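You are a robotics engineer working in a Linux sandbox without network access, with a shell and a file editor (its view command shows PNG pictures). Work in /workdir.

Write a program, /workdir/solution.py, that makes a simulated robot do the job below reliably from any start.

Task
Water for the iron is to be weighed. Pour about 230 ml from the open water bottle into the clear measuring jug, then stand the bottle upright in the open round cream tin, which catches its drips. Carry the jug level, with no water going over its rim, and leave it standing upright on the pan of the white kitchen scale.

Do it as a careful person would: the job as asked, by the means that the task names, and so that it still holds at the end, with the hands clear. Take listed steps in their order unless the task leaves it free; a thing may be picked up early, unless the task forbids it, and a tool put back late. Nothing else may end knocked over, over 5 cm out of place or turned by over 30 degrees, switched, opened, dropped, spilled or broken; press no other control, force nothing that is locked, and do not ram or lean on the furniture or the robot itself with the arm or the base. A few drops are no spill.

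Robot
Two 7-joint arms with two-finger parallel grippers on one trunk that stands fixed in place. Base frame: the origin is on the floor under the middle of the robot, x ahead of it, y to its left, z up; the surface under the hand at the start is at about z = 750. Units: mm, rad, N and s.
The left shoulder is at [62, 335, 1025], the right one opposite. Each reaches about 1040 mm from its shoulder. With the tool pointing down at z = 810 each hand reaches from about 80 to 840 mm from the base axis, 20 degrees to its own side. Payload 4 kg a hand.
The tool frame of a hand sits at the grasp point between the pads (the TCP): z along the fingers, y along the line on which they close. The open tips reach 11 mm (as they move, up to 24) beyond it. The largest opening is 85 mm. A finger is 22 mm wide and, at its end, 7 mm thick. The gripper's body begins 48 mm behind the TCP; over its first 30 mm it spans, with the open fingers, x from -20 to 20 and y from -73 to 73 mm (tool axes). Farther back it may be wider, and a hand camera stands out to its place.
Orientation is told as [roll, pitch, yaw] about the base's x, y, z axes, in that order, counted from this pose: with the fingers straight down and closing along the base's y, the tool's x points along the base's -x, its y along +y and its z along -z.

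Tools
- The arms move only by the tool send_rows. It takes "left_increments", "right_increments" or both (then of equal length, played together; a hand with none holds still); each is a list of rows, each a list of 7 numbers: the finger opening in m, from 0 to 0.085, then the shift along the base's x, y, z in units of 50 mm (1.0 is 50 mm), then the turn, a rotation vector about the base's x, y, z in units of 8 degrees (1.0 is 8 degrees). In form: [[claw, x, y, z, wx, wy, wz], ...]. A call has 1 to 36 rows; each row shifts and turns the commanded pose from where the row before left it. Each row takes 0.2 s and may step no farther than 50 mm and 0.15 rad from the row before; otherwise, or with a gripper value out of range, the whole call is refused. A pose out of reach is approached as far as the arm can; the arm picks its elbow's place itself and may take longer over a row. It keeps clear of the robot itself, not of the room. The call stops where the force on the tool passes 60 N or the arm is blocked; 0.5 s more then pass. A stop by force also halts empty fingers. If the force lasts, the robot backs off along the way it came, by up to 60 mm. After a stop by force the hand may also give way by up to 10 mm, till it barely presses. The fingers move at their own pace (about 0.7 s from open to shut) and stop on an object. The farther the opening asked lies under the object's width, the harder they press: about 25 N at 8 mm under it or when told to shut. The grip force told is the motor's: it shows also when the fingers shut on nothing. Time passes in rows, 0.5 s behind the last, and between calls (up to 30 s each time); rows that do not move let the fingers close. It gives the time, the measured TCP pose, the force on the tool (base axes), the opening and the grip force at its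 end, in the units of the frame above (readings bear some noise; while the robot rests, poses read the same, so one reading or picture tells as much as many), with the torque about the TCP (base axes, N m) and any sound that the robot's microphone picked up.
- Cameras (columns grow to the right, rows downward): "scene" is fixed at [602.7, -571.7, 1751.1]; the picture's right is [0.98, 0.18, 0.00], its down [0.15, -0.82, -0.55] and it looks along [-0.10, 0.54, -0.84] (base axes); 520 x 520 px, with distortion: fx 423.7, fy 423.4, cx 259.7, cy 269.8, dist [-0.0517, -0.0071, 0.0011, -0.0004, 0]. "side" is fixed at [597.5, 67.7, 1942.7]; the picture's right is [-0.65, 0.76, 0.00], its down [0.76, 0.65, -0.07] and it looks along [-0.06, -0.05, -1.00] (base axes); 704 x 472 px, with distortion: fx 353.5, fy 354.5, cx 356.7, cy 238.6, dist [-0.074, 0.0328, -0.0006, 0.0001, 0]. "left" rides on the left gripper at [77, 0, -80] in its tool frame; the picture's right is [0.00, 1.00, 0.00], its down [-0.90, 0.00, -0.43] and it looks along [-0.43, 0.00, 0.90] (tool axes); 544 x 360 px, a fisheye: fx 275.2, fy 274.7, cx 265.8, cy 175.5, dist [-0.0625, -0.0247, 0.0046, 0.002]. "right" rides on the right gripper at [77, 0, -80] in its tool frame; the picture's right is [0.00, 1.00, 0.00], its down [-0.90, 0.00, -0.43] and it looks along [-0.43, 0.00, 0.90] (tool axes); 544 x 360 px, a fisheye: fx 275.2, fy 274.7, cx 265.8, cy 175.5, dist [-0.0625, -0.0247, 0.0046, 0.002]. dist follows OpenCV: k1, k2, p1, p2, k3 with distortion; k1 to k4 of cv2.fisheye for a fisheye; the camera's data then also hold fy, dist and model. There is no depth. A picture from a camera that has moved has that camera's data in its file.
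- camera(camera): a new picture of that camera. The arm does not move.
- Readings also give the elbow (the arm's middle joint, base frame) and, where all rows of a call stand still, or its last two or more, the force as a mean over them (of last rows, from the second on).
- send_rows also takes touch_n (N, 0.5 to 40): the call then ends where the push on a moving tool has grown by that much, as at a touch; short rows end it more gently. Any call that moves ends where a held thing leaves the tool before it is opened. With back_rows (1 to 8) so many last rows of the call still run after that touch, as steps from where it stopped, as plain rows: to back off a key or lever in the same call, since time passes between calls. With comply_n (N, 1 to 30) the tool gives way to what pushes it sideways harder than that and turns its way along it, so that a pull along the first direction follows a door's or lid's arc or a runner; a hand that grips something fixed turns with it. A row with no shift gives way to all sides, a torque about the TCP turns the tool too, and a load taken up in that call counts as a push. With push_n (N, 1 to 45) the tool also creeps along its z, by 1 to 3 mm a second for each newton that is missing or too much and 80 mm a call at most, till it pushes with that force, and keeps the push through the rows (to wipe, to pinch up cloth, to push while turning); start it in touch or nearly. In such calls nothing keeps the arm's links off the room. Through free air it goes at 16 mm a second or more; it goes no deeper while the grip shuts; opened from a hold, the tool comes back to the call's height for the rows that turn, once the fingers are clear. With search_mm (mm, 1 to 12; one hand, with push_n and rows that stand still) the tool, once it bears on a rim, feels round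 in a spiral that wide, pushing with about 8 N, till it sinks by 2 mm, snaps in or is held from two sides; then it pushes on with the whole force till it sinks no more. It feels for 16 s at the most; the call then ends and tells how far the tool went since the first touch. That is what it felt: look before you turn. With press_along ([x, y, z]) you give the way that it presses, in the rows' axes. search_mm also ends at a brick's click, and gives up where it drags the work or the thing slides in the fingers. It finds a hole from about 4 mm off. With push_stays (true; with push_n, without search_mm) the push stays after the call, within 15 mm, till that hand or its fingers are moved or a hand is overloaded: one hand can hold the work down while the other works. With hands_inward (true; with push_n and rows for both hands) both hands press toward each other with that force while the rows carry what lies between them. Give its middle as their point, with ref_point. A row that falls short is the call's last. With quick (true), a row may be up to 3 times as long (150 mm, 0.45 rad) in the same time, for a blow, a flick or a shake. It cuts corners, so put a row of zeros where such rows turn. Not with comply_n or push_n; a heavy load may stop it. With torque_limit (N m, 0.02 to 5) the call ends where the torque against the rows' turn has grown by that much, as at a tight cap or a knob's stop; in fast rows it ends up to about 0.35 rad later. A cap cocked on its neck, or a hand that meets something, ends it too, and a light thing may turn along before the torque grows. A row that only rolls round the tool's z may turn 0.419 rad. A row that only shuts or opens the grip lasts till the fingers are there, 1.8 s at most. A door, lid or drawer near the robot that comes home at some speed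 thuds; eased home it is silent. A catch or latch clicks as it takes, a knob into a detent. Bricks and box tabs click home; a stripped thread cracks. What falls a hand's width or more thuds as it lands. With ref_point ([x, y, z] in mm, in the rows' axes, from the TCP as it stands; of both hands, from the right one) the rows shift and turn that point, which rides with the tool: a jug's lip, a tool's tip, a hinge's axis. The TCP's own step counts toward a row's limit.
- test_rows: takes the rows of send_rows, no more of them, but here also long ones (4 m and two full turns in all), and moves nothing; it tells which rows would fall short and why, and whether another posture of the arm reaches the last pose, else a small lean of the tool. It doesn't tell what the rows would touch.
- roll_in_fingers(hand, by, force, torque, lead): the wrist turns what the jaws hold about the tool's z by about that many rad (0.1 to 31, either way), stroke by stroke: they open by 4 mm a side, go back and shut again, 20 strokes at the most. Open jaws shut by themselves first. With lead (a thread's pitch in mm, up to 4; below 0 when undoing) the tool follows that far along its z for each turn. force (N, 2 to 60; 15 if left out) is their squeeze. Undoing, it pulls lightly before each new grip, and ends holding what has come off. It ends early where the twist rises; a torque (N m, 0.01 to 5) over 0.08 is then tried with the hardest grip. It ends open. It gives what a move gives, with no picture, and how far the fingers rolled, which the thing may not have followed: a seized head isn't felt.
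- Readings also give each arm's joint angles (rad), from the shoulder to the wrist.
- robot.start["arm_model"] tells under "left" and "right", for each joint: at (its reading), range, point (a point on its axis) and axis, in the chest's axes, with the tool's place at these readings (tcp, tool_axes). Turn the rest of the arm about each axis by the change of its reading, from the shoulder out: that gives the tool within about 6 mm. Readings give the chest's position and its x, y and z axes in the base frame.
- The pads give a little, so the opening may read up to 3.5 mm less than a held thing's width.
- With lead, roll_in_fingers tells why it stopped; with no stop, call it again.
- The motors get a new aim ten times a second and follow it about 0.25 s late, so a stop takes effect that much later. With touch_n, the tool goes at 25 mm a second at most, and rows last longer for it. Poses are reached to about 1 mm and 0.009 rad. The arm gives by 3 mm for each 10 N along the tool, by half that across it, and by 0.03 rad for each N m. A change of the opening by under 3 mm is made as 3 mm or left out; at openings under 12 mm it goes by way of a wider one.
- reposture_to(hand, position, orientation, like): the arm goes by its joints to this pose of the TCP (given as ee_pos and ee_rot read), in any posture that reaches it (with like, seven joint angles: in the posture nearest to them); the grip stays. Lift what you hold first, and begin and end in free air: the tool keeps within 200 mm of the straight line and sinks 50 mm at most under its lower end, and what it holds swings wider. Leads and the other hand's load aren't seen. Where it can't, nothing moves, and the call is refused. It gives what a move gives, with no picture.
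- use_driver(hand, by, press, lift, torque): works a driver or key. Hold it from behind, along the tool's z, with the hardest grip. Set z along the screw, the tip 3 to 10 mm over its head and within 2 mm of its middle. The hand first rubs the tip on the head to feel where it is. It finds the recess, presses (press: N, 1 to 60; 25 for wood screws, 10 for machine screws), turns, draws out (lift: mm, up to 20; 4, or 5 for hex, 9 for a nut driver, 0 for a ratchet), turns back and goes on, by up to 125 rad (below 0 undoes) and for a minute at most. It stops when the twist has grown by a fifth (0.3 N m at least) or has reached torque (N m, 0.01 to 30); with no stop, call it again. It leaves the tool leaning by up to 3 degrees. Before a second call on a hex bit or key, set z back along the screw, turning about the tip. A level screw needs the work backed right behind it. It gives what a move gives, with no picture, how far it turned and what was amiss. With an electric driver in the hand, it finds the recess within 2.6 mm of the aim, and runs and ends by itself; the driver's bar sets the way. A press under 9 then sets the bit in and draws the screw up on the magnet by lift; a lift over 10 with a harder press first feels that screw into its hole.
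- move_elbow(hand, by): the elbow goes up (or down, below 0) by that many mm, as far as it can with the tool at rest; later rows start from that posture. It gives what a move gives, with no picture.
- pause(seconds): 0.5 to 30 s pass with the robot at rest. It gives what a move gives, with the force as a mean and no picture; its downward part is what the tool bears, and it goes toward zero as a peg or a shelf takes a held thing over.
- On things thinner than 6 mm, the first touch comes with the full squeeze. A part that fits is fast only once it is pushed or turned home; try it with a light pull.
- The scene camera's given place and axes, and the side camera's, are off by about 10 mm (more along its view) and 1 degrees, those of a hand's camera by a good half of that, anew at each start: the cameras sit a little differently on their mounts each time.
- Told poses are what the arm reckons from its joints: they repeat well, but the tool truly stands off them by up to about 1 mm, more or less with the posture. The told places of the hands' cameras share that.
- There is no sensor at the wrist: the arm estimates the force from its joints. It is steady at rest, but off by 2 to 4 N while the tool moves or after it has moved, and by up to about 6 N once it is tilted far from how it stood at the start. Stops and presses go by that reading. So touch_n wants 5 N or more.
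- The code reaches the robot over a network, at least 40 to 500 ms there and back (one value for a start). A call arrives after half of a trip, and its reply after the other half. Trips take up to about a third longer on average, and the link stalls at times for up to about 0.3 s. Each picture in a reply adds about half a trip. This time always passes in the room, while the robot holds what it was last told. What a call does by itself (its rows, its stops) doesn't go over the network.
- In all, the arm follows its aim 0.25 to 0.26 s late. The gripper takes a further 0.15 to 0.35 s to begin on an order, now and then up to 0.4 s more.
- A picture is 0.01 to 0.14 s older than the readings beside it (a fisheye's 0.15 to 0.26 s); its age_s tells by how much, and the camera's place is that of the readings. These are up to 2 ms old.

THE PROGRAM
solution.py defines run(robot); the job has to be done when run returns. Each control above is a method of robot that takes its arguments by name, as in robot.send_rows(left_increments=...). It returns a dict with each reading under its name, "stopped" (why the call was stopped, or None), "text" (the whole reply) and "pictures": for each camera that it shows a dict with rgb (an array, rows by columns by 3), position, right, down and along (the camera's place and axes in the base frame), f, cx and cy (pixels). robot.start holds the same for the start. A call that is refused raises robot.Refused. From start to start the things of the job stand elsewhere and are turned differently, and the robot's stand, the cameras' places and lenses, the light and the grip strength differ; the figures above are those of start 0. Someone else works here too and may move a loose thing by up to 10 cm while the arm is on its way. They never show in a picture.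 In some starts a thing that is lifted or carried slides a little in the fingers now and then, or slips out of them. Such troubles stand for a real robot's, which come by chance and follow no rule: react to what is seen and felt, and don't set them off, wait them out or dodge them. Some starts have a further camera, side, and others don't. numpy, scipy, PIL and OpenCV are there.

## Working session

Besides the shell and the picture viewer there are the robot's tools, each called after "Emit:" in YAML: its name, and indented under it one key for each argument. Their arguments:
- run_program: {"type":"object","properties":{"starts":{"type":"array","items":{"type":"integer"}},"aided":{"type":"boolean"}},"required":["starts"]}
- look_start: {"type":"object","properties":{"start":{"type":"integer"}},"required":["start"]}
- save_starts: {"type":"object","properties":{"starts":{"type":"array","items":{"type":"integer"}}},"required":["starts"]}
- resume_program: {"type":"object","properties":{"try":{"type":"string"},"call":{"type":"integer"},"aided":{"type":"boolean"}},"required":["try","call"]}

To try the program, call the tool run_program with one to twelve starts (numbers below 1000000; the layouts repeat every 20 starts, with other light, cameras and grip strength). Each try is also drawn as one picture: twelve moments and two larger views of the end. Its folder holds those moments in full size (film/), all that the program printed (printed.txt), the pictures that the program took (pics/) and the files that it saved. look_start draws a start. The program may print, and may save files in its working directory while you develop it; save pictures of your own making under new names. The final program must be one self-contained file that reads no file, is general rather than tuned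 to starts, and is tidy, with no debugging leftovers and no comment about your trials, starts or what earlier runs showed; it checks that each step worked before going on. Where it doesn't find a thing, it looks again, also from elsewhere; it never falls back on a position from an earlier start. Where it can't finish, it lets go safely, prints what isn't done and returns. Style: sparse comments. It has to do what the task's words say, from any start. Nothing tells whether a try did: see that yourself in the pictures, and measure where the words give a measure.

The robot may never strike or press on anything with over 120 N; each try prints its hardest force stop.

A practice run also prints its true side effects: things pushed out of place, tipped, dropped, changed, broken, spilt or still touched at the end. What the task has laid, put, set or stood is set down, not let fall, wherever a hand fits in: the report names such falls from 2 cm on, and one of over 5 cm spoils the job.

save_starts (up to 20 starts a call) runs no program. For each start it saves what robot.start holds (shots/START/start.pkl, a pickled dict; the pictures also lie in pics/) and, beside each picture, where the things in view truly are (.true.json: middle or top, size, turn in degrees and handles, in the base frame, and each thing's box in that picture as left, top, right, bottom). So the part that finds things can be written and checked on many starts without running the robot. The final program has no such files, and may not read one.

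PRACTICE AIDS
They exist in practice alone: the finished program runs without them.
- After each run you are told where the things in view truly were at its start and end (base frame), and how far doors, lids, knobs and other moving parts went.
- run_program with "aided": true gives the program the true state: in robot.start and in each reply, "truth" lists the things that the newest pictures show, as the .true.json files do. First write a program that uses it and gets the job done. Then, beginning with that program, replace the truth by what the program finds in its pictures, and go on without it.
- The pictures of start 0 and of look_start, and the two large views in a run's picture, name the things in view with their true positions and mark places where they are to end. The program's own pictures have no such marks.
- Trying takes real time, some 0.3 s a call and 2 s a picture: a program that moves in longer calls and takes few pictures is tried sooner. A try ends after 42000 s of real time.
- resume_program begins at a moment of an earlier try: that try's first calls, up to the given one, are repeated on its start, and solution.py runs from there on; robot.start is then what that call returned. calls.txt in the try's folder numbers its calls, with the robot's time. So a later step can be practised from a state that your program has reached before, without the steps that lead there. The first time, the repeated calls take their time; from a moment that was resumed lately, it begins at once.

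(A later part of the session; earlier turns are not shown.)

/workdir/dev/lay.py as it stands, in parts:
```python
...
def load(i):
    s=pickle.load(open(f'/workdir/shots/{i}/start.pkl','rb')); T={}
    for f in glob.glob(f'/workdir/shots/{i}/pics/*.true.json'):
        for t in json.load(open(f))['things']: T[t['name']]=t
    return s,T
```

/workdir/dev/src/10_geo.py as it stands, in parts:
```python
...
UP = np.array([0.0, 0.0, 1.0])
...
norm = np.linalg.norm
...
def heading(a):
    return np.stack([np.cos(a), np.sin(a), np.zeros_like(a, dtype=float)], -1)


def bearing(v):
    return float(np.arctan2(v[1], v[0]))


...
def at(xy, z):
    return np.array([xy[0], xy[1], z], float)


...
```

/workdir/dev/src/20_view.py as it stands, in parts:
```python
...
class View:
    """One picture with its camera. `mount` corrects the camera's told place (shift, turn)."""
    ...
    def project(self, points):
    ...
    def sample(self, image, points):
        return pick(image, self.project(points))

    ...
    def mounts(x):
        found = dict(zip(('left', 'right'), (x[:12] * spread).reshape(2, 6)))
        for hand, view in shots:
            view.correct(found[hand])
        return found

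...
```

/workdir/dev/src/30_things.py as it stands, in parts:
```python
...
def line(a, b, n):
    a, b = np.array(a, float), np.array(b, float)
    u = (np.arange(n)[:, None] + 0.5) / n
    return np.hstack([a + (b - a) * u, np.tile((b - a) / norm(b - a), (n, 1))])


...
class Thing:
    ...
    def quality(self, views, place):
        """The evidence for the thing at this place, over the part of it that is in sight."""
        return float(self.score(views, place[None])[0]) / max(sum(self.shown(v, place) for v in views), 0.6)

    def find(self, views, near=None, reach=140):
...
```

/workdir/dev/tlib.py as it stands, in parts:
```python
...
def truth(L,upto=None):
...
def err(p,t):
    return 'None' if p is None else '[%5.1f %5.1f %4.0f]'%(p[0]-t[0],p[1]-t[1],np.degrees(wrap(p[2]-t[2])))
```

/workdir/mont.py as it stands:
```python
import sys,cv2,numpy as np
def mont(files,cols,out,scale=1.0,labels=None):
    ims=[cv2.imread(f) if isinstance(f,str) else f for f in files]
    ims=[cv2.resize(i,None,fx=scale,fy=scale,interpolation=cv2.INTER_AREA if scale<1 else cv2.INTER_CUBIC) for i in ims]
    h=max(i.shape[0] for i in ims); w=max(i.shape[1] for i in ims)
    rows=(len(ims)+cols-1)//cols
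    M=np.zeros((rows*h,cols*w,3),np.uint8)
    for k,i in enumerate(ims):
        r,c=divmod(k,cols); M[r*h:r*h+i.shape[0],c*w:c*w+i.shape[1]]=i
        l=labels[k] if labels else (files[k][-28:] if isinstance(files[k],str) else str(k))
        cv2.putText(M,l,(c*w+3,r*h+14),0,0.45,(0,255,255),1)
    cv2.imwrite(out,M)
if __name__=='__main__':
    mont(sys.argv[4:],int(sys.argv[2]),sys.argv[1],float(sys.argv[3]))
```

```bash
cd /workdir/dev; cat src/30_things.py src/50_rig.py; cat devhook.py survey.py tlib.py; ls /workdir/runs
```

```text
# The things: their shapes, and finding them in pictures

JUG_HEIGHT, JUG_RIM, JUG_BASE, JUG_WALL, JUG_FLOOR = 145.0, 60.0, 48.5, 2.2, 3.5
TIN_HEIGHT, TIN_RADIUS, TIN_FLOOR = 85.0, 98.0, 4.0
BOTTLE_HEIGHT, BOTTLE_RADIUS, RING_HEIGHT, RING_RADIUS = 213.0, 32.0, 197.5, 15.7
SCALE_HEIGHT, PAN_OFFSET, BUTTON = 18.0, 18.0, np.array([-86.0, -55.0, 19.0])
WORKSPACE = (190, 1130, -380, 420)


def jug_radius(height):
    return JUG_BASE + (JUG_RIM - JUG_BASE) * height / JUG_HEIGHT


def arc(radius, z, n, start=0.0, end=2 * np.pi, centre=(0, 0)):
    """A curve is an array of rows [point, tangent]."""
    a = start + (np.arange(n) + 0.5) / n * (end - start)
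    return np.hstack([radius * heading(a) + at(centre, z), heading(a + np.pi / 2)])


def line(a, b, n):
    a, b = np.array(a, float), np.array(b, float)
    u = (np.arange(n)[:, None] + 0.5) / n
    return np.hstack([a + (b - a) * u, np.tile((b - a) / norm(b - a), (n, 1))])


def mirrored(*curves):
    half = np.vstack(curves)
    return np.vstack([half, half * [1, -1, 1, 1, -1, 1]])


def placed(curve, places):
    """A curve put on the table at each of the places [x, y, yaw]."""
    c, s = np.cos(places[:, 2:]), np.sin(places[:, 2:])
    x, y, z, u, v, w = curve.T
    points = np.stack([places[:, :1] + c * x - s * y, places[:, 1:2] + s * x + c * y, TABLE + z + 0 * c], -1)
    return points, np.stack([c * u - s * v, s * u + c * v, w + 0 * c], -1)


def flanks(view, places, heights, radii):
    """The two outlines of an upright cone as the camera sees them."""
    toward = view.place[:2] - places[:, :2]
    slope = (radii[-1] - radii[0]) / (heights[-1] - heights[0])
    at_camera = radii[0] + slope * (view.place[2] - TABLE - heights[0])
    spread = np.arccos(np.clip(at_camera / norm(toward, axis=1), -1, 1))
    angles = np.arctan2(toward[:, 1], toward[:, 0])[:, None] + spread[:, None] * [-1, 1]
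    outward = np.repeat(heading(angles), len(heights), 1)
    points = (places * [1, 1, 0])[:, None] + outward * np.tile(radii, 2)[:, None] \
        + UP * (TABLE + np.tile(heights, 2))[:, None]
    return points, UP + slope * outward


def peaks(score, count, apart):
    top = (score == cv2.dilate(score, np.ones((2 * apart + 1,) * 2))) & (score > 0)
    return sorted(map(tuple, np.argwhere(top)), key=lambda i: -score[i])[:count]


def climb(score, x, steps):
    """The nearest top of a function that rates many rows at once."""
    x, steps = np.array(x, float), np.array(steps, float)
    free = np.flatnonzero(steps)
    pattern = np.zeros((3 ** len(free), len(x)))
    pattern[:, free] = np.stack(np.meshgrid(*[[0, -1, 1]] * len(free)), -1).reshape(-1, len(free))
    for scale in (1, 0.5, 0.25, 0.1):
        for _ in range(8):
            best = score(x + pattern * steps * scale).argmax()
            if best == 0:
                break
            x = x + pattern[best] * steps * scale
    return x


class Thing:
    """Something that stands on the table at a place [x, y, yaw]."""
    name, enough, turns = '', 0.0, False

    def curves(self, view, places, rough):
        raise NotImplementedError

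    def rate(self, view, places, rough):
        points, tangents = (np.concatenate(part, 1) for part in zip(*self.curves(view, places, rough)))
        return view.support(points, tangents, 1.8 if rough else 0.7).mean(1)

    def score(self, views, places, rough=False):
        return sum(self.rate(view, places, rough) for view in views)

    def guesses(self, views, box):
        cells = grid(box, 4.0, 0)
        score = np.array([self.score(views, row, True) for row in cells])
        return [cells[i] for i in peaks(score, 5, 3)]

    def refine(self, views, place):
        steps = np.array([2.0, 2.0, 0.03 * self.turns])
        place = climb(lambda x: self.score(views, x, True), place, steps)
        return climb(lambda x: self.score(views, x), place, steps / 2)

    def shown(self, view, place):
        points = np.concatenate([part[0] for part in self.curves(view, place[None], False)], 1)
        return float(view.sample(view.clear, points).mean())

    def quality(self, views, place):
        """The evidence for the thing at this place, over the part of it that is in sight."""
        return float(self.score(views, place[None])[0]) / max(sum(self.shown(v, place) for v in views), 0.6)

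    def find(self, views, near=None, reach=140):
        box = WORKSPACE if near is None else (near[0] - reach, near[0] + reach, near[1] - reach, near[1] + reach)
        found = [self.refine(views, guess) for guess in self.guesses(views, box)]
        if not found:
            return None
        best = max(found, key=lambda place: self.score(views, place[None])[0])
        return best if self.quality(views, best) >= self.enough else None


class Tin(Thing):
    name, enough = 'tin', 0.2
    rim = arc(TIN_RADIUS - 0.7, TIN_HEIGHT, 72)
    foot = arc(TIN_RADIUS - 1.5, 2.0, 36)

    def curves(self, view, places, rough):
        return [placed(self.rim[::2 if rough else 1], places), placed(self.foot[::2 if rough else 1], places),
                flanks(view, places, np.linspace(10, 75, 4), np.full(4, TIN_RADIUS - 0.7))]


class Jug(Thing):
    """The place is that of the jug's axis, and the yaw points to its handle."""
    name, enough, turns = 'jug', 0.1, True
    rim = arc(JUG_RIM - 1, JUG_HEIGHT, 36)
    foot = arc(JUG_BASE - 1, 2.0, 24)
    outline = mirrored(arc(JUG_RIM - 1, JUG_HEIGHT, 26, 0, rad(143)), arc(JUG_BASE - 1, 2.0, 16, 0, np.pi),
                       line((-47.5, 35.5, 145), (-67, 8, 144), 8), line((62, 10, 135), (98, 10, 133), 5),
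                       line((98, 10, 125), (96, 10, 35), 6), line((103, -9, 122), (103, 0, 122), 1))

    def curves(self, view, places, rough):
        heights = np.linspace(12, 135, 5 if rough else 12)
        sides = flanks(view, places, heights, jug_radius(heights) - 0.8)
        if rough:
            return [placed(self.rim, places), placed(self.foot, places), sides]
        return [placed(self.outline, places), sides]

    def refine(self, views, place):
        place = climb(lambda x: self.score(views, x, True), place, [2, 2, 0])
        turned = np.array([[place[0], place[1], yaw] for yaw in rad(np.arange(0, 360, 2.0))])
        return climb(lambda x: self.score(views, x), turned[self.score(views, turned).argmax()], [1, 1, 0.02])


class Scale(Thing):
    """The yaw points away from the display."""
    name, enough, turns = 'scale', 0.2, True
    outline = mirrored(line((-92, 85, 17), (92, 85, 17), 14), line((110, 0, 17), (110, 67, 17), 5),
                       line((-110, 0, 17), (-110, 67, 17), 5), arc(18, 17, 2, 0, np.pi / 2, (92, 67)),
                       arc(18, 17, 2, np.pi / 2, np.pi, (-92, 67)), line((-97, 0, 18), (-97, 29, 18), 4),
                       line((-75, 0, 18), (-75, 29, 18), 4), line((-97, 29, 18), (-75, 29, 18), 3))
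    outline = np.vstack([outline, arc(8.5, 20, 12, centre=BUTTON)])

    def curves(self, view, places, rough):
        return [placed(self.outline, places)]

    def guesses(self, views, box):
        cells = grid(np.add(box, [-100, 100, -100, 100]), 2.5, TABLE + BUTTON[2])
        dark = 0
        for view in views:
            grey = view.sample(view.log.mean(2), cells)
            around = cv2.morphologyEx(grey, cv2.MORPH_CLOSE, cv2.getStructuringElement(cv2.MORPH_ELLIPSE, (11, 11)))
            dark = dark + cv2.GaussianBlur(around - grey, (0, 0), 2) * view.sample(view.clear, cells)
        yaws = rad(np.arange(0, 360, 1.5))
        found = []
        for i in peaks(dark, 80, 3):
            places = cells[i] - BUTTON[0] * heading(yaws) - BUTTON[1] * heading(yaws + np.pi / 2)
            places[:, 2] = yaws
            score = self.score(views, places, True)
            found.append((score.max(), places[score.argmax()]))
        return [place for _, place in sorted(found, key=lambda f: -f[0])[:4]]


def yellowness(view, blur):
    key = ('yellow', blur)
    if key not in view.fields:
        r, g, b = np.moveaxis(view.log, 2, 0)
        yellow = np.clip((g - b - np.maximum(g - r, 0) - 0.5 * np.maximum(r - g - 0.25, 0) - 0.15) / 0.6, 0, 1)
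        view.fields[key] = cv2.GaussianBlur(yellow, (0, 0), blur)
    return view.fields[key]


def ring_contrast(view, centres, axis, blur):
    """How much yellower the neck ring is than its surroundings, were it at these centres."""
    sight = view.place - centres
    front = sight - np.outer(sight @ axis, axis)
    distance = norm(front, axis=1)
    front /= distance[:, None]
    edge = np.arccos(np.minimum(RING_RADIUS / distance, 0.3))[:, None]
    gap = np.clip(norm(sight, axis=1) * 1.6 * blur / view.focal[0], 0.6, 4.0)[:, None]

    def yellow(angles, radius, rise):
        outward = np.cos(angles)[..., None] * front[:, None] + np.sin(angles)[..., None] * np.cross(axis, front)[:, None]
        points = centres[:, None] + outward * radius[..., None] + axis * rise[..., None]
        return view.sample(yellowness(view, blur), points).mean(1)

    inside, wall = np.minimum(gap, 2.5), np.full_like(gap, RING_RADIUS)
    near, ends = edge * np.linspace(-0.9, 0.9, 13), edge * [-1, 1]
    lower = yellow(near, wall, inside - 2.5) - yellow(near, wall + 0.5 * gap, -gap - 2.5)
    sides = yellow(ends, wall - np.minimum(gap, 1.2), 0 * gap) - yellow(ends, wall + gap, 0 * gap)
    return 0.65 * lower + 0.35 * sides


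class Bottle(Thing):
    name, enough = 'bottle', 0.25

    def curves(self, view, places, rough):
        shoulder = np.linspace(140, 185, 4)
        return [flanks(view, places, np.linspace(20, 115, 6), np.full(6, BOTTLE_RADIUS - 0.7)),
                flanks(view, places, shoulder, np.interp(shoulder, [140, 185], [28.5, 14.5])),
                placed(arc(RING_RADIUS, RING_HEIGHT, 8), places)]

    def rate(self, view, places, rough):
        centres = places * [1, 1, 0] + UP * (TABLE + RING_HEIGHT)
        return ring_contrast(view, centres, UP, 1.6 if rough else 0.7) + 0.5 * super().rate(view, places, rough)


JUG, BOTTLE, TIN, SCALE = Jug(), Bottle(), Tin(), Scale()


# Robot

class Rig:
    """The robot's calls in terms of poses (TCP place, tool axes), with its newest readings."""

    def __init__(self, robot):
        self.robot = robot
        self.state = dict(robot.start)
        self.arms = {hand: Arm(robot.start, hand) for hand in ('left', 'right')}
        self.opening = {'left': OPEN, 'right': OPEN}
        self.mounts = {}

    def call(self, control, **arguments):
        reply = getattr(self.robot, control)(**arguments)
        self.state.update(reply)
        return reply

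    def pose(self, hand):
        R = Rotation.from_euler('xyz', self.state[hand + '_ee_rot']).as_matrix() @ POINT_DOWN
        return np.array(self.state[hand + '_ee_pos'], float), R

    def width(self, hand):
        return self.state[hand + '_grip_width']

    def squeeze(self, hand):
        return self.state[hand + '_grip_force']

    def look(self, camera):
        return View(self.call('camera', camera=camera)['pictures'][camera], self.mounts.get(camera))

    def wait(self, seconds):
        self.call('pause', seconds=float(max(seconds, 0.5)))

    def rows(self, hand, poses):
        rows, (p, R) = [], self.pose(hand)
        for q, S in poses:
            row = np.r_[self.opening[hand] / 1000, (q - p) / 50, rotvec(S @ R.T) / rad(8)]
            rows.append([float(v) for v in row])
            p, R = q, S
        return rows

    def is_at(self, hand, pose, mm=5.0):
        p, R = self.pose(hand)
        return norm(p - pose[0]) < mm and norm(rotvec(R @ pose[1].T)) < mm / 150

    def reaches(self, hand, poses):
        """Whether the arm can run through these poses from where it stands."""
        try:
            reply = self.robot.test_rows(**{hand + '_increments': self.rows(hand, poses)})
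        except self.robot.Refused:
            return False
        return 'every row is in reach' in reply['text']

    def play(self, hand, poses, **options):
        """Run through the poses; returns why the arm stopped early, if it did."""
        rows = self.rows(hand, poses)
        for i in range(0, len(rows), 36):
            stopped = self.call('send_rows', **{hand + '_increments': rows[i:i + 36]}, **options)['stopped']
            if stopped:
                return stopped
        return None

    def move(self, hand, pose, step=40.0, turn=0.13, ease=False):
        stopped = self.play(hand, between(self.pose(hand), pose, step, turn, ease))
        return not stopped and self.is_at(hand, pose)

    def shift(self, hand, by, step=30.0):
        p, R = self.pose(hand)
        return self.move(hand, (p + by, R), step)

    def grip(self, hand, opening):
        self.opening[hand] = float(np.clip(opening, 0, OPEN))
        self.play(hand, [self.pose(hand)] * 4)

    def reposture(self, hand, pose):
        q = self.arms[hand].posture(pose, np.array(self.state[hand + '_joint angles']))
        if q is None:
            return False
        angles = Rotation.from_matrix(pose[1] @ POINT_DOWN).as_euler('xyz')
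        try:
            self.call('reposture_to', hand=hand, position=pose[0].tolist(), orientation=angles.tolist(),
                      like=q.tolist())
        except self.robot.Refused:
            return False
        return self.is_at(hand, pose)

    def travel(self, hand, pose):
        """Bring an empty hand to a pose; both ends have to be high over the table."""
        if self.reaches(hand, [pose]) and self.move(hand, pose):
            return True
        return self.reposture(hand, pose)



import pickle, time
np.set_printoptions(precision=2, suppress=True, linewidth=180)
LOG = []
_look, _call, _run = Rig.look, Rig.call, run
def _dev_look(self, camera):
    import sys
    reply = self.call('camera', camera=camera)
    pic = reply['pictures'][camera]
    f = sys._getframe(1); names = []
    while f and len(names) < 4: names.append(f.f_code.co_name); f = f.f_back
    LOG.append(dict(tag='%d %s' % (len(LOG), '<'.join(n for n in names if n not in ('run', '<listcomp>', '<module>', '_run_code', '_run_module_as_main'))), cam=camera, pic=pic, mount=self.mounts.get(camera),
                    r={k: v for k, v in self.state.items() if k not in ('pictures', 'text', 'arm_model')}))
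    return View(pic, self.mounts.get(camera))
CALLS = []
def _dev_call(self, control, **a):
    r = _call(self, control, **a)
    if control != 'camera':
        h = a.get('hand') or ('left' if 'left_increments' in a else 'right')
        CALLS.append('%5.1f %-12s %-5s p%s q%s el%s F%s w%s/%s %s %s' % (r['t'], control, h, r[h + '_ee_pos'], np.round(r[h + '_joint angles'], 2).tolist(), np.round(r[h + '_elbow']).tolist(), r[h + '_force'], r[h + '_grip_width'], r[h + '_grip_force'], r['stopped'] or '', ' | '.join(l for l in r['text'].split('\n') if not l.startswith(('left_', 'right_', 't:', 'chest', 'truth')) and 'allow a turn' not in l)[:300]))
    return r
Rig.look, Rig.call = _dev_look, _dev_call
def run(robot):
    try:
        _run(robot)
    finally:
        pickle.dump(LOG, open('log.pkl', 'wb')); pickle.dump({k: v for k, v in robot.start.items()}, open('start.pkl', 'wb'))
        open('moves.txt', 'w').write('\n'.join(CALLS) + '\n')

SURVEY = (('right', (420, -160), -10, 12, 380), ('left', (820, 130), 0, 38, 450), ('left', (520, 110), 50, 12, 400),
          ('left', (580, 40), 95, -30, 440), ('right', (540, -120), -90, 15, 390), ('right', (390, 80), -170, 8, 390),
          ('right', (420, 90), -250, 35, 430))
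def run(robot):
    rig = Rig(robot); seen = set()
    for hand, xy, yaw, tilt, dist in SURVEY:
        pose = viewpoint(at(xy, TABLE + 50), rad(yaw), rad(tilt), dist)
        ok = rig.travel(hand, pose) if hand in seen else rig.reposture(hand, pose)
        seen.add(hand)
        if not ok: print('MISS', hand, xy)
        rig.look(hand)
    for c in robot.start['pictures']:
        if c in ('scene', 'side'): rig.look(c)
import glob,pickle,time,sys,os
sys.path.insert(0,'/workdir')
for f in sorted(glob.glob('/workdir/dev/src/*.py')): exec(compile(open(f).read(),f,'exec'))
from mont import mont
np.set_printoptions(precision=1,suppress=True,linewidth=180)
def truth(L,upto=None):
    T={}
    for l in L[:upto]:
        for t in l['r'].get('truth',[]): T[t['name']]={**T.get(t['name'],{}),**t}
    o={}
    if 'measuring jug' in T:
        t=T['measuring jug']; y=rad(t['yaw']); o['jug']=np.r_[(np.array(t['centre'])-16.5*heading(y))[:2],y]
    if 'water bottle' in T: o['bottle']=np.r_[T['water bottle']['centre'][:2],0.]
    if 'button tin' in T: o['tin']=np.r_[T['button tin']['top'][:2],0.]
    if 'kitchen scale' in T: o['scale']=np.r_[T['kitchen scale']['centre'][:2],rad(T['kitchen scale']['yaw']+90)]
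    return o
def err(p,t):
    return 'None' if p is None else '[%5.1f %5.1f %4.0f]'%(p[0]-t[0],p[1]-t[1],np.degrees(wrap(p[2]-t[2])))
002_start0
003_start0
004_start0
005_start0
006_start0
007_start1
007_start10
007_start13
007_start3
007_start5
007_start7
007_start8
007_start9
```

```bash
cd /workdir/dev; cat exp_base.py; cat e4.py; cat showlog.py; ls; ls ../runs/004_start0 ../runs/006_start0 | head -40
```

```text
import pickle,time
np.set_printoptions(precision=2,suppress=True,linewidth=180)
LOG=[]
class Rig:
    def __init__(s,robot):
        s.robot=robot; s.r=robot.start; s.claw={'left':.085,'right':.085}
        if 'arm_model' in robot.start: s.arm={h:Arm(robot.start,h) for h in s.claw}
    def pose(s,h): return np.array(s.r[h+'_ee_pos'],float),from_rpy(s.r[h+'_ee_rot'])
    def follow(s,h,poses,tag='',**kw):
        p,R=s.pose(h); rows=[]
        for p2,R2 in poses:
            rows.append([s.claw[h],*((p2-p)/50),*(np.degrees(rotvec(R2@R.T))/8)]); p,R=p2,R2
        for k in range(0,len(rows),36):
            s.r=s.robot.send_rows(**{h+'_increments':[[float(x) for x in r] for r in rows[k:k+36]]},**kw)
            if s.r['stopped']: print('STOP',s.r['stopped']); break
        pe,Re=s.pose(h)
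        print(tag,h,'t',s.r['t'],'err',pe-p,np.degrees(rotvec(Re@R.T)),'F',s.r[h+'_force'],s.r[h+'_torque'],'w',s.r[h+'_grip_width'],s.r[h+'_grip_force'],'q',s.r[h+'_joint angles'],list(s.r.get('pictures',{})))
    def move(s,h,p2,R2=None,v=35,w=0.1,tag='',**kw):
        p,R=s.pose(h); R2=R if R2 is None else R2; p2=np.array(p2,float); rv=rotvec(R2@R.T)
        n=max(1,int(np.ceil(max(np.linalg.norm(p2-p)/v,np.linalg.norm(rv)/w))))
        s.follow(h,[(p+(p2-p)*u,rot(rv*u)@R) for u in np.arange(1,n+1)/n],tag,**kw)
    def grip(s,h,w):
        s.claw[h]=w; s.follow(h,[s.pose(h)]*5,'grip')
    def shot(s,c,tag):
        r=s.robot.camera(camera=c); s.r={**s.r,**r}
        LOG.append(dict(tag=tag,cam=c,pic=r['pictures'][c],r={k:v for k,v in s.r.items() if k!='pictures'})); return r['pictures'][c]
    def save(s): pickle.dump(LOG,open('log.pkl','wb'))
    def repost(s,h,p,R,like):
        q,e=s.arm[h].ik(np.array(p,float),R,like,null=0.05)
        print('ik',q,e)
        s.r=s.robot.reposture_to(hand=h,position=[float(x) for x in p],orientation=[float(x) for x in to_rpy(R)],like=[float(x) for x in q])
        print('repost',s.r['stopped'],s.r['t'],s.pose(h)[0],s.r[h+'_joint angles'])
def side(az,pitch,up=1):
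    z=np.array([np.cos(az)*np.cos(pitch),np.sin(az)*np.cos(pitch),-np.sin(pitch)]); return frame(z,up*UP)
def thing(r,n):
    T=r['truth']; T=T['things'] if isinstance(T,dict) else T
    return [t for t in T if t['name']==n][0]
def down(yaw,lean=0.):
    return rot(UP*yaw)@rot([0,-lean,0])@R0
def run(robot):
    g=Rig(robot); rad=np.radians; g.claw['left']=0.053
    def u(a): return np.array([np.cos(a),np.sin(a),0])
    try:
        j=np.array([437.,125,0])-17*u(rad(94))
        ap=rad(-105); d=u(ap); m=np.cross(d,UP); Ru=side(ap,rad(22))
        def pose(th):
            Q=rot(d*rad(th)); lip=Q@(UP*98+m*12)
            zl=np.interp(th,[0,45,70,80,90],[1060,1000,940,925,915]); back=np.interp(th,[0,45,60],[130,40,BACK])
            return np.r_[j[:2],zl]-m*back-lip,Q@Ru
        g.move('left',*pose(0),v=15,w=0.05); g.shot('right','p0')
        g.follow('left',[pose(x) for x in np.linspace(2,72,35)]); g.shot('right','p72')
        g.follow('left',[pose(x) for x in np.linspace(73,86,14)]); g.shot('right','p86')
        for k in range(7):
            robot.pause(seconds=.5 if k<3 else 2); g.shot('right',f'h{k}')
            if k==0: g.shot('left','l0')
        g.follow('left',[pose(x) for x in np.linspace(84,76,5)]); g.shot('right','b0')
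        for k in range(3): robot.pause(seconds=1); g.shot('right',f'b{k+1}')
        g.follow('left',[pose(x) for x in np.linspace(78,89,12)]); g.shot('right','p89')
        for k in range(5):
            robot.pause(seconds=.5 if k<3 else 2); g.shot('right',f'i{k}')
        g.follow('left',[pose(x) for x in np.linspace(87,0,30)]); g.shot('right','pend')
        g.move('left',[700,300,1000],side(rad(-80),rad(22)),v=20,w=0.06)
        g.move('right',g.pose('right')[0]+[0,0,150]); g.move('right',[400,60,1000],down(rad(200),rad(-15))); g.shot('right','top')
        e=u(rad(4)); R=rot(np.cross(UP,e)*rad(4.5))@down(rad(94)); g.claw['right']=.04; P=j+e*57.2+[0,0,875]
        g.move('right',P-R[:,2]*80,R); g.move('right',P,v=10); g.grip('right',0.0)
        g.move('right',P+[0,0,50],v=6); g.shot('scene','lift'); print(thing(g.r,'measuring jug'))
        g.move('right',np.array([378,-170,925])+e*57,v=15); g.move('right',np.array([378,-170,900])+e*57,v=6)
        g.move('right',np.array([378,-170,885])+e*57,v=2,touch_n=5)
        g.grip('right',0.04); p,R=g.pose('right'); g.move('right',p-R[:,2]*80,v=15)
        g.move('right',[260,-170,960],down(rad(180))); g.shot('right','disp')
    finally: g.save()
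BACK=20
import sys,pickle,cv2
sys.path.insert(0,'/workdir')
from mont import mont
L=pickle.load(open(sys.argv[1]+'/log.pkl','rb'))
sel=sys.argv[4:] 
L=[l for l in L if not sel or any(l['tag'].startswith(s) for s in sel)]
mont([l['pic']['rgb'][:,:,::-1].copy() for l in L],int(sys.argv[2]),'/workdir/v/a.png',float(sys.argv[3]),[l['tag'] for l in L])
calib.py
cam.py
devhook.py
e1.py
e2.py
e3.py
e4.py
exp_base.py
feas.py
feas2.py
fix0.pkl
kin.py
lay.py
showlog.py
src
survey.py
t1.py
t2.py
t3.py
tlib.py
../runs/004_start0:
calls.txt
film
film.png
log.pkl
pics
printed.txt
solution.py

../runs/006_start0:
calls.txt
film
film.png
log.pkl
pics
printed.txt
solution.py
```

```bash
cd /workdir; cat shots/0/pics/*scene*.true.json | head -120; python3 -c "
import pickle
for r in ('004','005','006'):
    L=pickle.load(open(f'runs/{r}_start0/log.pkl','rb'))
    print(r,[(l['tag'],l['cam']) for l in L])
"
```

```text
{"time_s": 0.0, "things": [{"name": "water bottle", "centre": [627.0, 121.0, 856.0], "size": [64.0, 64.0, 213.0], "yaw": -45.0, "tilt": 0, "foot_top_z": [750.0, 963.0], "box": [304, 203, 333, 266]}, {"name": "measuring jug", "centre": [437.0, 125.0, 822.0], "size": [173.0, 120.0, 145.0], "yaw": 94.0, "tilt": 0, "foot_top_z": [750.0, 895.0], "handles": [[432.0, 205.0, 830.0]], "box": [226, 195, 270, 265]}, {"name": "button tin", "top": [920.0, 148.0, 754.0], "size": [143.0, 143.0], "yaw": 33.0}, {"name": "kitchen scale pan", "top": [378.0, -170.0, 768.0], "size": [146.0, 140.0], "yaw": -90.0}, {"name": "kitchen scale", "centre": [360.0, -170.0, 759.0], "size": [170.0, 220.0, 18.0], "yaw": -90.0, "tilt": 0, "foot_top_z": [750.0, 768.0], "box": [147, 299, 246, 372]}, {"name": "top dotted square", "centre": [616.0, -143.0, 755.0], "corners": [[750.0, -232.0, 755.0], [729.0, -25.0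, 753.0], [478.0, -56.0, 754.0], [510.0, -257.0, 755.0]], "top_z": 759.0, "own_corners": [[478.0, -56.0, 754.0], [510.0, -257.0, 755.0], [750.0, -232.0, 755.0], [729.0, -25.0, 753.0]], "lies_open": 1.0, "box": [250, 303, 352, 385]}, {"name": "dotted square", "centre": [615.0, -137.0, 753.0], "corners": [[750.0, -238.0, 753.0], [703.0, -14.0, 752.0], [494.0, -35.0, 752.0], [513.0, -263.0, 754.0]], "top_z": 756.0, "own_corners": [[494.0, -35.0, 752.0], [513.0, -263.0, 754.0], [750.0, -238.0, 753.0], [703.0, -14.0, 752.0]], "lies_open": 1.0, "box": [252, 297, 350, 387]}, {"name": "dotted square", "centre": [617.0, -145.0, 754.0], "corners": [[751.0, -237.0, 754.0], [728.0, -26.0, 752.0], [480.0, -57.0, 753.0], [510.0, -261.0, 754.0]], "top_z": 758.0, "own_corners": [[480.0, -57.0, 753.0], [510.0, -261.0, 754.0], [751.0, -237.0, 754.0], [728.0, -26.0, 752.0]], "lies_open": 1.0, "box": [250, 303, 352, 387]}, {"name": "dotted square", "centre": [615.0, -138.0, 752.0], "corners": [[753.0, -238.0, 752.0], [698.0, -11.0, 751.0], [494.0, -34.0, 751.0], [517.0, -269.0, 752.0]], "top_z": 753.0, "own_corners": [[494.0, -34.0, 751.0], [517.0, -269.0, 752.0], [753.0, -238.0, 752.0], [698.0, -11.0, 751.0]], "lies_open": 1.0, "box": [253, 297, 353, 388]}, {"name": "dotted square", "centre": [615.0, -134.0, 751.0], "corners": [[752.0, -233.0, 751.0], [701.0, -8.0, 750.0], [493.0, -30.0, 750.0], [516.0, -265.0, 751.0]], "top_z": 751.0, "own_corners": [[493.0, -30.0, 750.0], [516.0, -265.0, 751.0], [752.0, -233.0, 751.0], [701.0, -8.0, 750.0]], "lies_open": 1.0, "box": [259, 296, 339, 303]}, {"name": "dotted square", "centre": [617.0, -147.0, 753.0], "corners": [[752.0, -241.0, 753.0], [728.0, -25.0, 751.0], [479.0, -55.0, 751.0], [510.0, -267.0, 753.0]], "top_z": 755.0, "own_corners": [[479.0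, -55.0, 751.0], [510.0, -267.0, 753.0], [752.0, -241.0, 753.0], [728.0, -25.0, 751.0]], "lies_open": 1.0, "box": [249, 310, 353, 389]}, {"name": "dotted square", "centre": [616.0, -148.0, 752.0], "corners": [[748.0, -240.0, 751.0], [727.0, -26.0, 751.0], [479.0, -57.0, 751.0], [508.0, -271.0, 752.0]], "top_z": 753.0, "own_corners": [[479.0, -57.0, 751.0], [508.0, -271.0, 752.0], [748.0, -240.0, 751.0], [727.0, -26.0, 751.0]], "lies_open": 1.0, "box": [248, 333, 342, 388]}, {"name": "dotted square", "centre": [616.0, -147.0, 750.0], "corners": [[751.0, -242.0, 750.0], [726.0, -24.0, 750.0], [481.0, -54.0, 750.0], [506.0, -269.0, 750.0]], "top_z": 750.0, "own_corners": [[481.0, -54.0, 750.0], [506.0, -269.0, 750.0], [751.0, -242.0, 750.0], [726.0, -24.0, 750.0]], "lies_open": 1.0, "box": [247, 359, 352, 390]}, {"name": "kitchen scale tare button", "centre": [274.0, -225.0, 769.0], "handles": [[274.0, -225.0, 771.0]], "moves": "slides", "axis": [0.0, 0.0, -1.0], "now": -0.0, "shut_open": [0.0, 2.0], "box": [154, 344, 162, 351]}]}004 [('w_water bottle', 'left'), ('w_measuring jug', 'left'), ('w_water bottle', 'left'), ('w_water bottle', 'left'), ('w_water bottle', 'left'), ('held', 'left'), ('lifted', 'left'), ('w_measuring jug', 'right'), ('w_measuring jug', 'right'), ('p0', 'right'), ('l0', 'left'), ('p56', 'right'), ('l56', 'left'), ('p60a', 'right'), ('p60', 'right'), ('l60', 'left'), ('p64a', 'right'), ('p64', 'right'), ('l64', 'left'), ('p68a', 'right'), ('p68', 'right'), ('l68', 'left'), ('p72a', 'right'), ('p72', 'right'), ('l72', 'left'), ('p74a', 'right'), ('p74', 'right'), ('l74', 'left'), ('p76a', 'right'), ('p76', 'right'), ('l76', 'left'), ('p78a', 'right'), ('p78', 'right'), ('l78', 'left'), ('p80a', 'right'), ('p80', 'right'), ('l80', 'left'), ('p82a', 'right'),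 ('p82', 'right'), ('l82', 'left'), ('p84a', 'right'), ('p84', 'right'), ('l84', 'left'), ('p86a', 'right'), ('p86', 'right'), ('l86', 'left'), ('p88a', 'right'), ('p88', 'right'), ('l88', 'left'), ('p88b', 'right'), ('pour', 'scene'), ('pend', 'right'), ('lend', 'left'), ('carry1', 'left'), ('carry2', 'left'), ('down', 'left'), ('away', 'left')]
005 [('v0', 'right'), ('v1', 'right'), ('v2', 'right'), ('v3', 'right'), ('v4', 'right'), ('v5', 'right'), ('pre', 'right'), ('at', 'right'), ('held', 'right'), ('lift', 'right'), ('lift', 'scene'), ('over', 'right'), ('down', 'right'), ('away', 'right'), ('disp', 'right'), ('disp2', 'right')]
006 [('p0', 'right'), ('p72', 'right'), ('p86', 'right'), ('h0', 'right'), ('l0', 'left'), ('h1', 'right'), ('h2', 'right'), ('h3', 'right'), ('h4', 'right'), ('h5', 'right'), ('h6', 'right'), ('b0', 'right'), ('b1', 'right'), ('b2', 'right'), ('b3', 'right'), ('p89', 'right'), ('i0', 'right'), ('i1', 'right'), ('i2', 'right'), ('i3', 'right'), ('i4', 'right'), ('pend', 'right'), ('top', 'right'), ('lift', 'scene'), ('disp', 'right')]
```

```bash
cd /workdir/dev; python3 showlog.py ../runs/006_start0 3 1.0 p0 h0 l0 b1 i4 pend
```

```text
(no output)
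```

View /workdir/v/a.png

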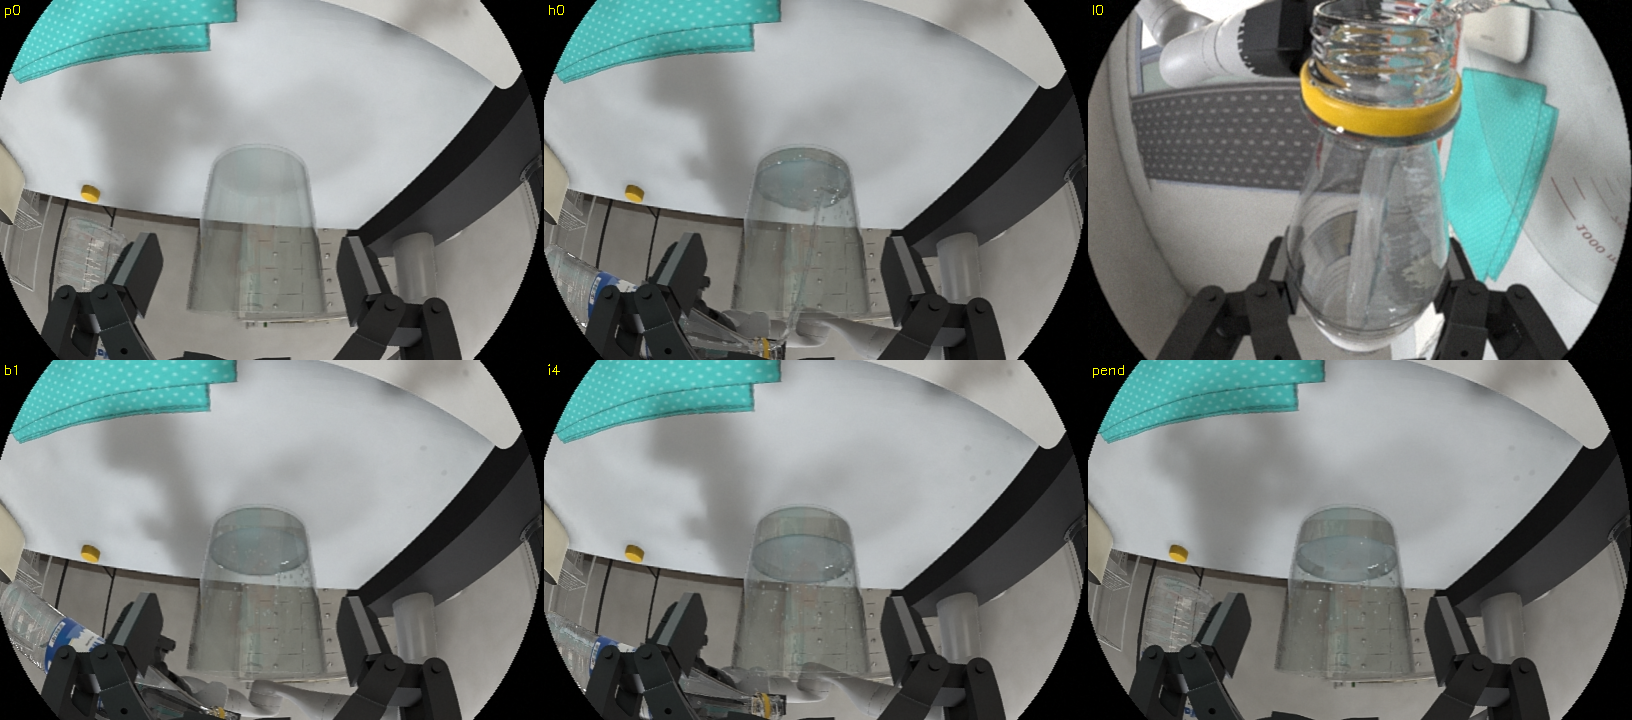

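```bash
cd /workdir; cut -c1-260 runs/006_start0/printed.txt | head -12; cat dev/t3.py; python3 - <<'E'
import sys; sys.path.insert(0,'/workdir/dev')
exec(open('/workdir/dev/tlib.py').read())
ims=[];lab=[]
for s in (1,3,5,7,8,9,10,13):
    L=pickle.load(open(f'/workdir/runs/007_start{s}/log.pkl','rb')); T=truth(L); M=pickle.load(open(f'/workdir/runs/007_start{s}/mounts.pkl','rb'))
    best=[]
    for l in L[:7]:
        v=View(l['pic'],M[l['cam']]); d=v.place-at(T['bottle'],860); el=np.degrees(np.arcsin(d[2]/norm(d)))
        if v.sample(v.clear,np.array([at(T['bottle'],z) for z in (760,860,950)])).min()>0: best.append((el+norm(d)/40,v))
    v=min(best,key=lambda b:b[0])[1]; d=v.place-at(T['bottle'],860); f=heading(bearing(d)); sd=np.cross(UP,f)
    u,z=np.meshgrid(np.arange(-50,50,.5),np.arange(230,-30,-.5))
    P=at(T['bottle'],750)+u[...,None]*sd+z[...,None]*UP
    im=v.sample(v.rgb,P)[:,:,::-1].copy()
    for h in (100,125,150,175): cv2.line(im,(0,int((230-h)*2)),(15,int((230-h)*2)),(0,0,255),1)
    ims.append(im); lab.append(str(s))
mont(ims,8,'/workdir/v/a.png',1.0,lab)
E
```

```text
 left t 33.7 err [-0.95 -0.29  0.1 ] [ 0.37 -0.12 -0.35] F [-2.8, -2.1, -4.9] [0.39, 0.21, -0.18] w 57.2 10.8 q [-0.393, 1.1, -0.791, 1.262, -0.506, 1.22, 1.958] []
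 left t 41.5 err [ 0.19 -0.28 -0.33] [-0.23 -0.07  0.08] F [0.1, -2.0, -3.2] [0.17, 0.2, -0.35] w 57.6 11.6 q [-0.813, 1.719, -1.466, 1.763, 0.267, 0.499, 2.796] []
 left t 45.1 err [0.36 0.15 0.67] [0.2  0.04 0.1 ] F [-0.6, -2.8, -3.0] [0.32, 0.07, -0.4] w 57.6 12.3 q [-0.822, 1.876, -1.588, 1.763, 0.483, 0.531, 2.88] []
 left t 62.0 err [-0.16 -0.9  -0.14] [ 0.03  0.05 -0.11] F [0.8, -2.0, -1.5] [0.38, 0.22, -0.46] w 57.6 11.3 q [-0.815, 1.794, -1.536, 1.759, 0.422, 0.522, 2.74] []
 left t 70.5 err [0.15 0.65 0.11] [-0.25 -0.16 -0.07] F [-0.2, -3.1, -2.8] [0.21, 0.04, -0.4] w 57.6 11.3 q [-0.824, 1.918, -1.614, 1.756, 0.508, 0.552, 2.927] []
 left t 86.7 err [ 0.45  0.01 -0.4 ] [-0.16 -0.31 -0.01] F [-1.3, -2.5, -1.9] [0.21, 0.02, -0.57] w 57.2 10.4 q [-0.515, 1.302, -1.227, 1.258, -0.052, 1.126, 1.656] []
 left t 90.3 err [-0.2 -0.7 -0.9] [ 0.16  0.34 -0.07] F [-1.1, 0.3, 0.7] [0.24, 0.03, -0.19] w 57.2 10.9 q [-0.773, 1.278, -1.182, 0.967, -0.099, 1.265, 1.588] []
 right t 91.9 err [-0.7  1.  -0.1] [ 0.02 -0.1   0.4 ] F [0.5, -1.6, -0.4] [0.25, 0.04, 0.01] w 85.2 0.0 q [0.318, 0.407, -0.04, 1.553, -0.588, 1.147, -1.506] []
 right t 96.3 err [ 0.1 -0.3  0.3] [-0.16  0.11  0.17] F [1.0, -1.2, -2.0] [0.36, -0.04, 0.11] w 85.2 0.1 q [0.782, 0.396, -0.222, 1.559, 0.283, 1.002, -0.756] []
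 right t 100.9 err [-0.41 -0.67 -0.95] [-0.11 -0.1  -0.09] F [-0.2, -0.2, 0.5] [0.01, 0.02, -0.03] w 40.4 0.0 q [0.81, 0.897, 0.147, 0.754, -0.159, 1.56, -2.21] []
 right t 103.1 err [ 0.05  0.07 -0.1 ] [0. 0. 0.] F [-0.7, 0.6, 1.5] [-0.01, -0.04, 0.26] w 40.4 0.0 q [0.824, 0.934, 0.145, 0.935, -0.166, 1.344, -2.194] []
grip right t 105.5 err [-0.1  0.2 -0.1] [ 0.01 -0.11 -0.06] F [-0.5, -0.4, 1.9] [0.18, 0.04, 0.21] w 5.2 22.5 q [0.826, 0.932, 0.145, 0.939, -0.166, 1.34, -2.194] []
exec(open('tlib.py').read())
for d in sorted(glob.glob('../runs/007_*')):
    L=pickle.load(open(d+'/log.pkl','rb')); T=truth(L)
    shots=[(l['cam'],View(l['pic'])) for l in L[:7]]
    t=time.time(); M=calibrate(shots); t1=time.time()
    pickle.dump(M,open(d+'/mounts.pkl','wb'))
    V=[v for _,v in shots]; o=''
    for th in (JUG,BOTTLE,TIN,SCALE):
        p=th.find(V); o+=' %s %s q%.2f'%(th.name,err(p,T[th.name]),th.quality(V,T[th.name] if p is None else p))
    print(d[-8:],'%.0f+%.0fs'%(t1-t,time.time()-t1),o)
```

View /workdir/v/a.png

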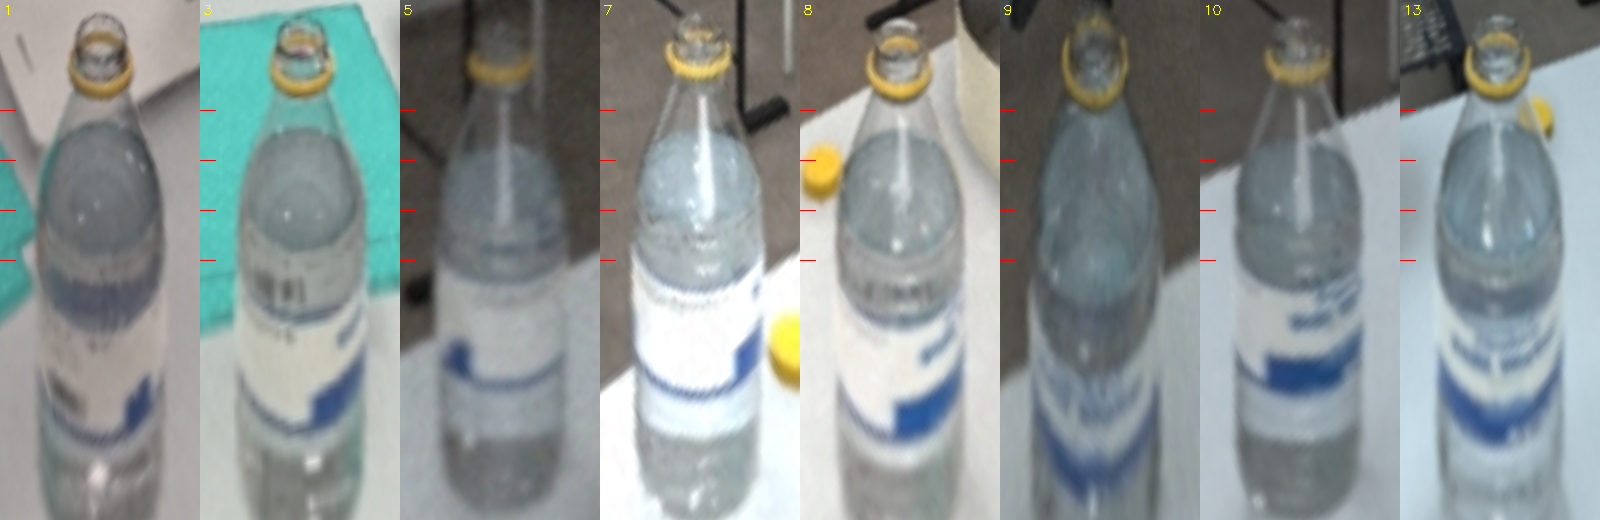

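```bash
cd /workdir/dev; cat > t4.py <<'E'
exec(open('tlib.py').read())
M=pickle.load(open('fix0.pkl','rb'))
L=pickle.load(open('../runs/006_start0/log.pkl','rb')); D={l['tag']:l for l in L if l['cam']=='right'}
E=View(D['p0']['pic'],M['right']); T=truth(L[:3]); print(T['jug'])
p=JUG.find([E],T['jug']); print(p,err(p,T['jug']),JUG.quality([E],p))
ims=[]
for tag in ('p0','p72','p86','h0','h2','h6','b1','i4','pend'):
    v=View(D[tag]['pic'],M['right'])
    uv=v.project(at(p,775)); x,y=np.int32(uv)
    d=v.log-E.log
    a=np.clip(128+d*500,0,255).astype(np.uint8)
    row=[cv2.resize(z[y-50:y+60,x-65:x+65][::-1,::-1,::-1],None,fx=2.7,fy=2.7,interpolation=cv2.INTER_CUBIC) for z in (v.rgb,a)]
    ims.append(np.vstack(row))
mont(ims[1:],4,'/workdir/v/a.png',1.0,'p72 p86 h0 h2 h6 b1 i4 pend'.split())
E
python3 t4.py
```

```text
[438.2 108.5   1.6]
[385.1 230.3   6.1] [-53.1 121.8 -102] 0.7474375614336906
```

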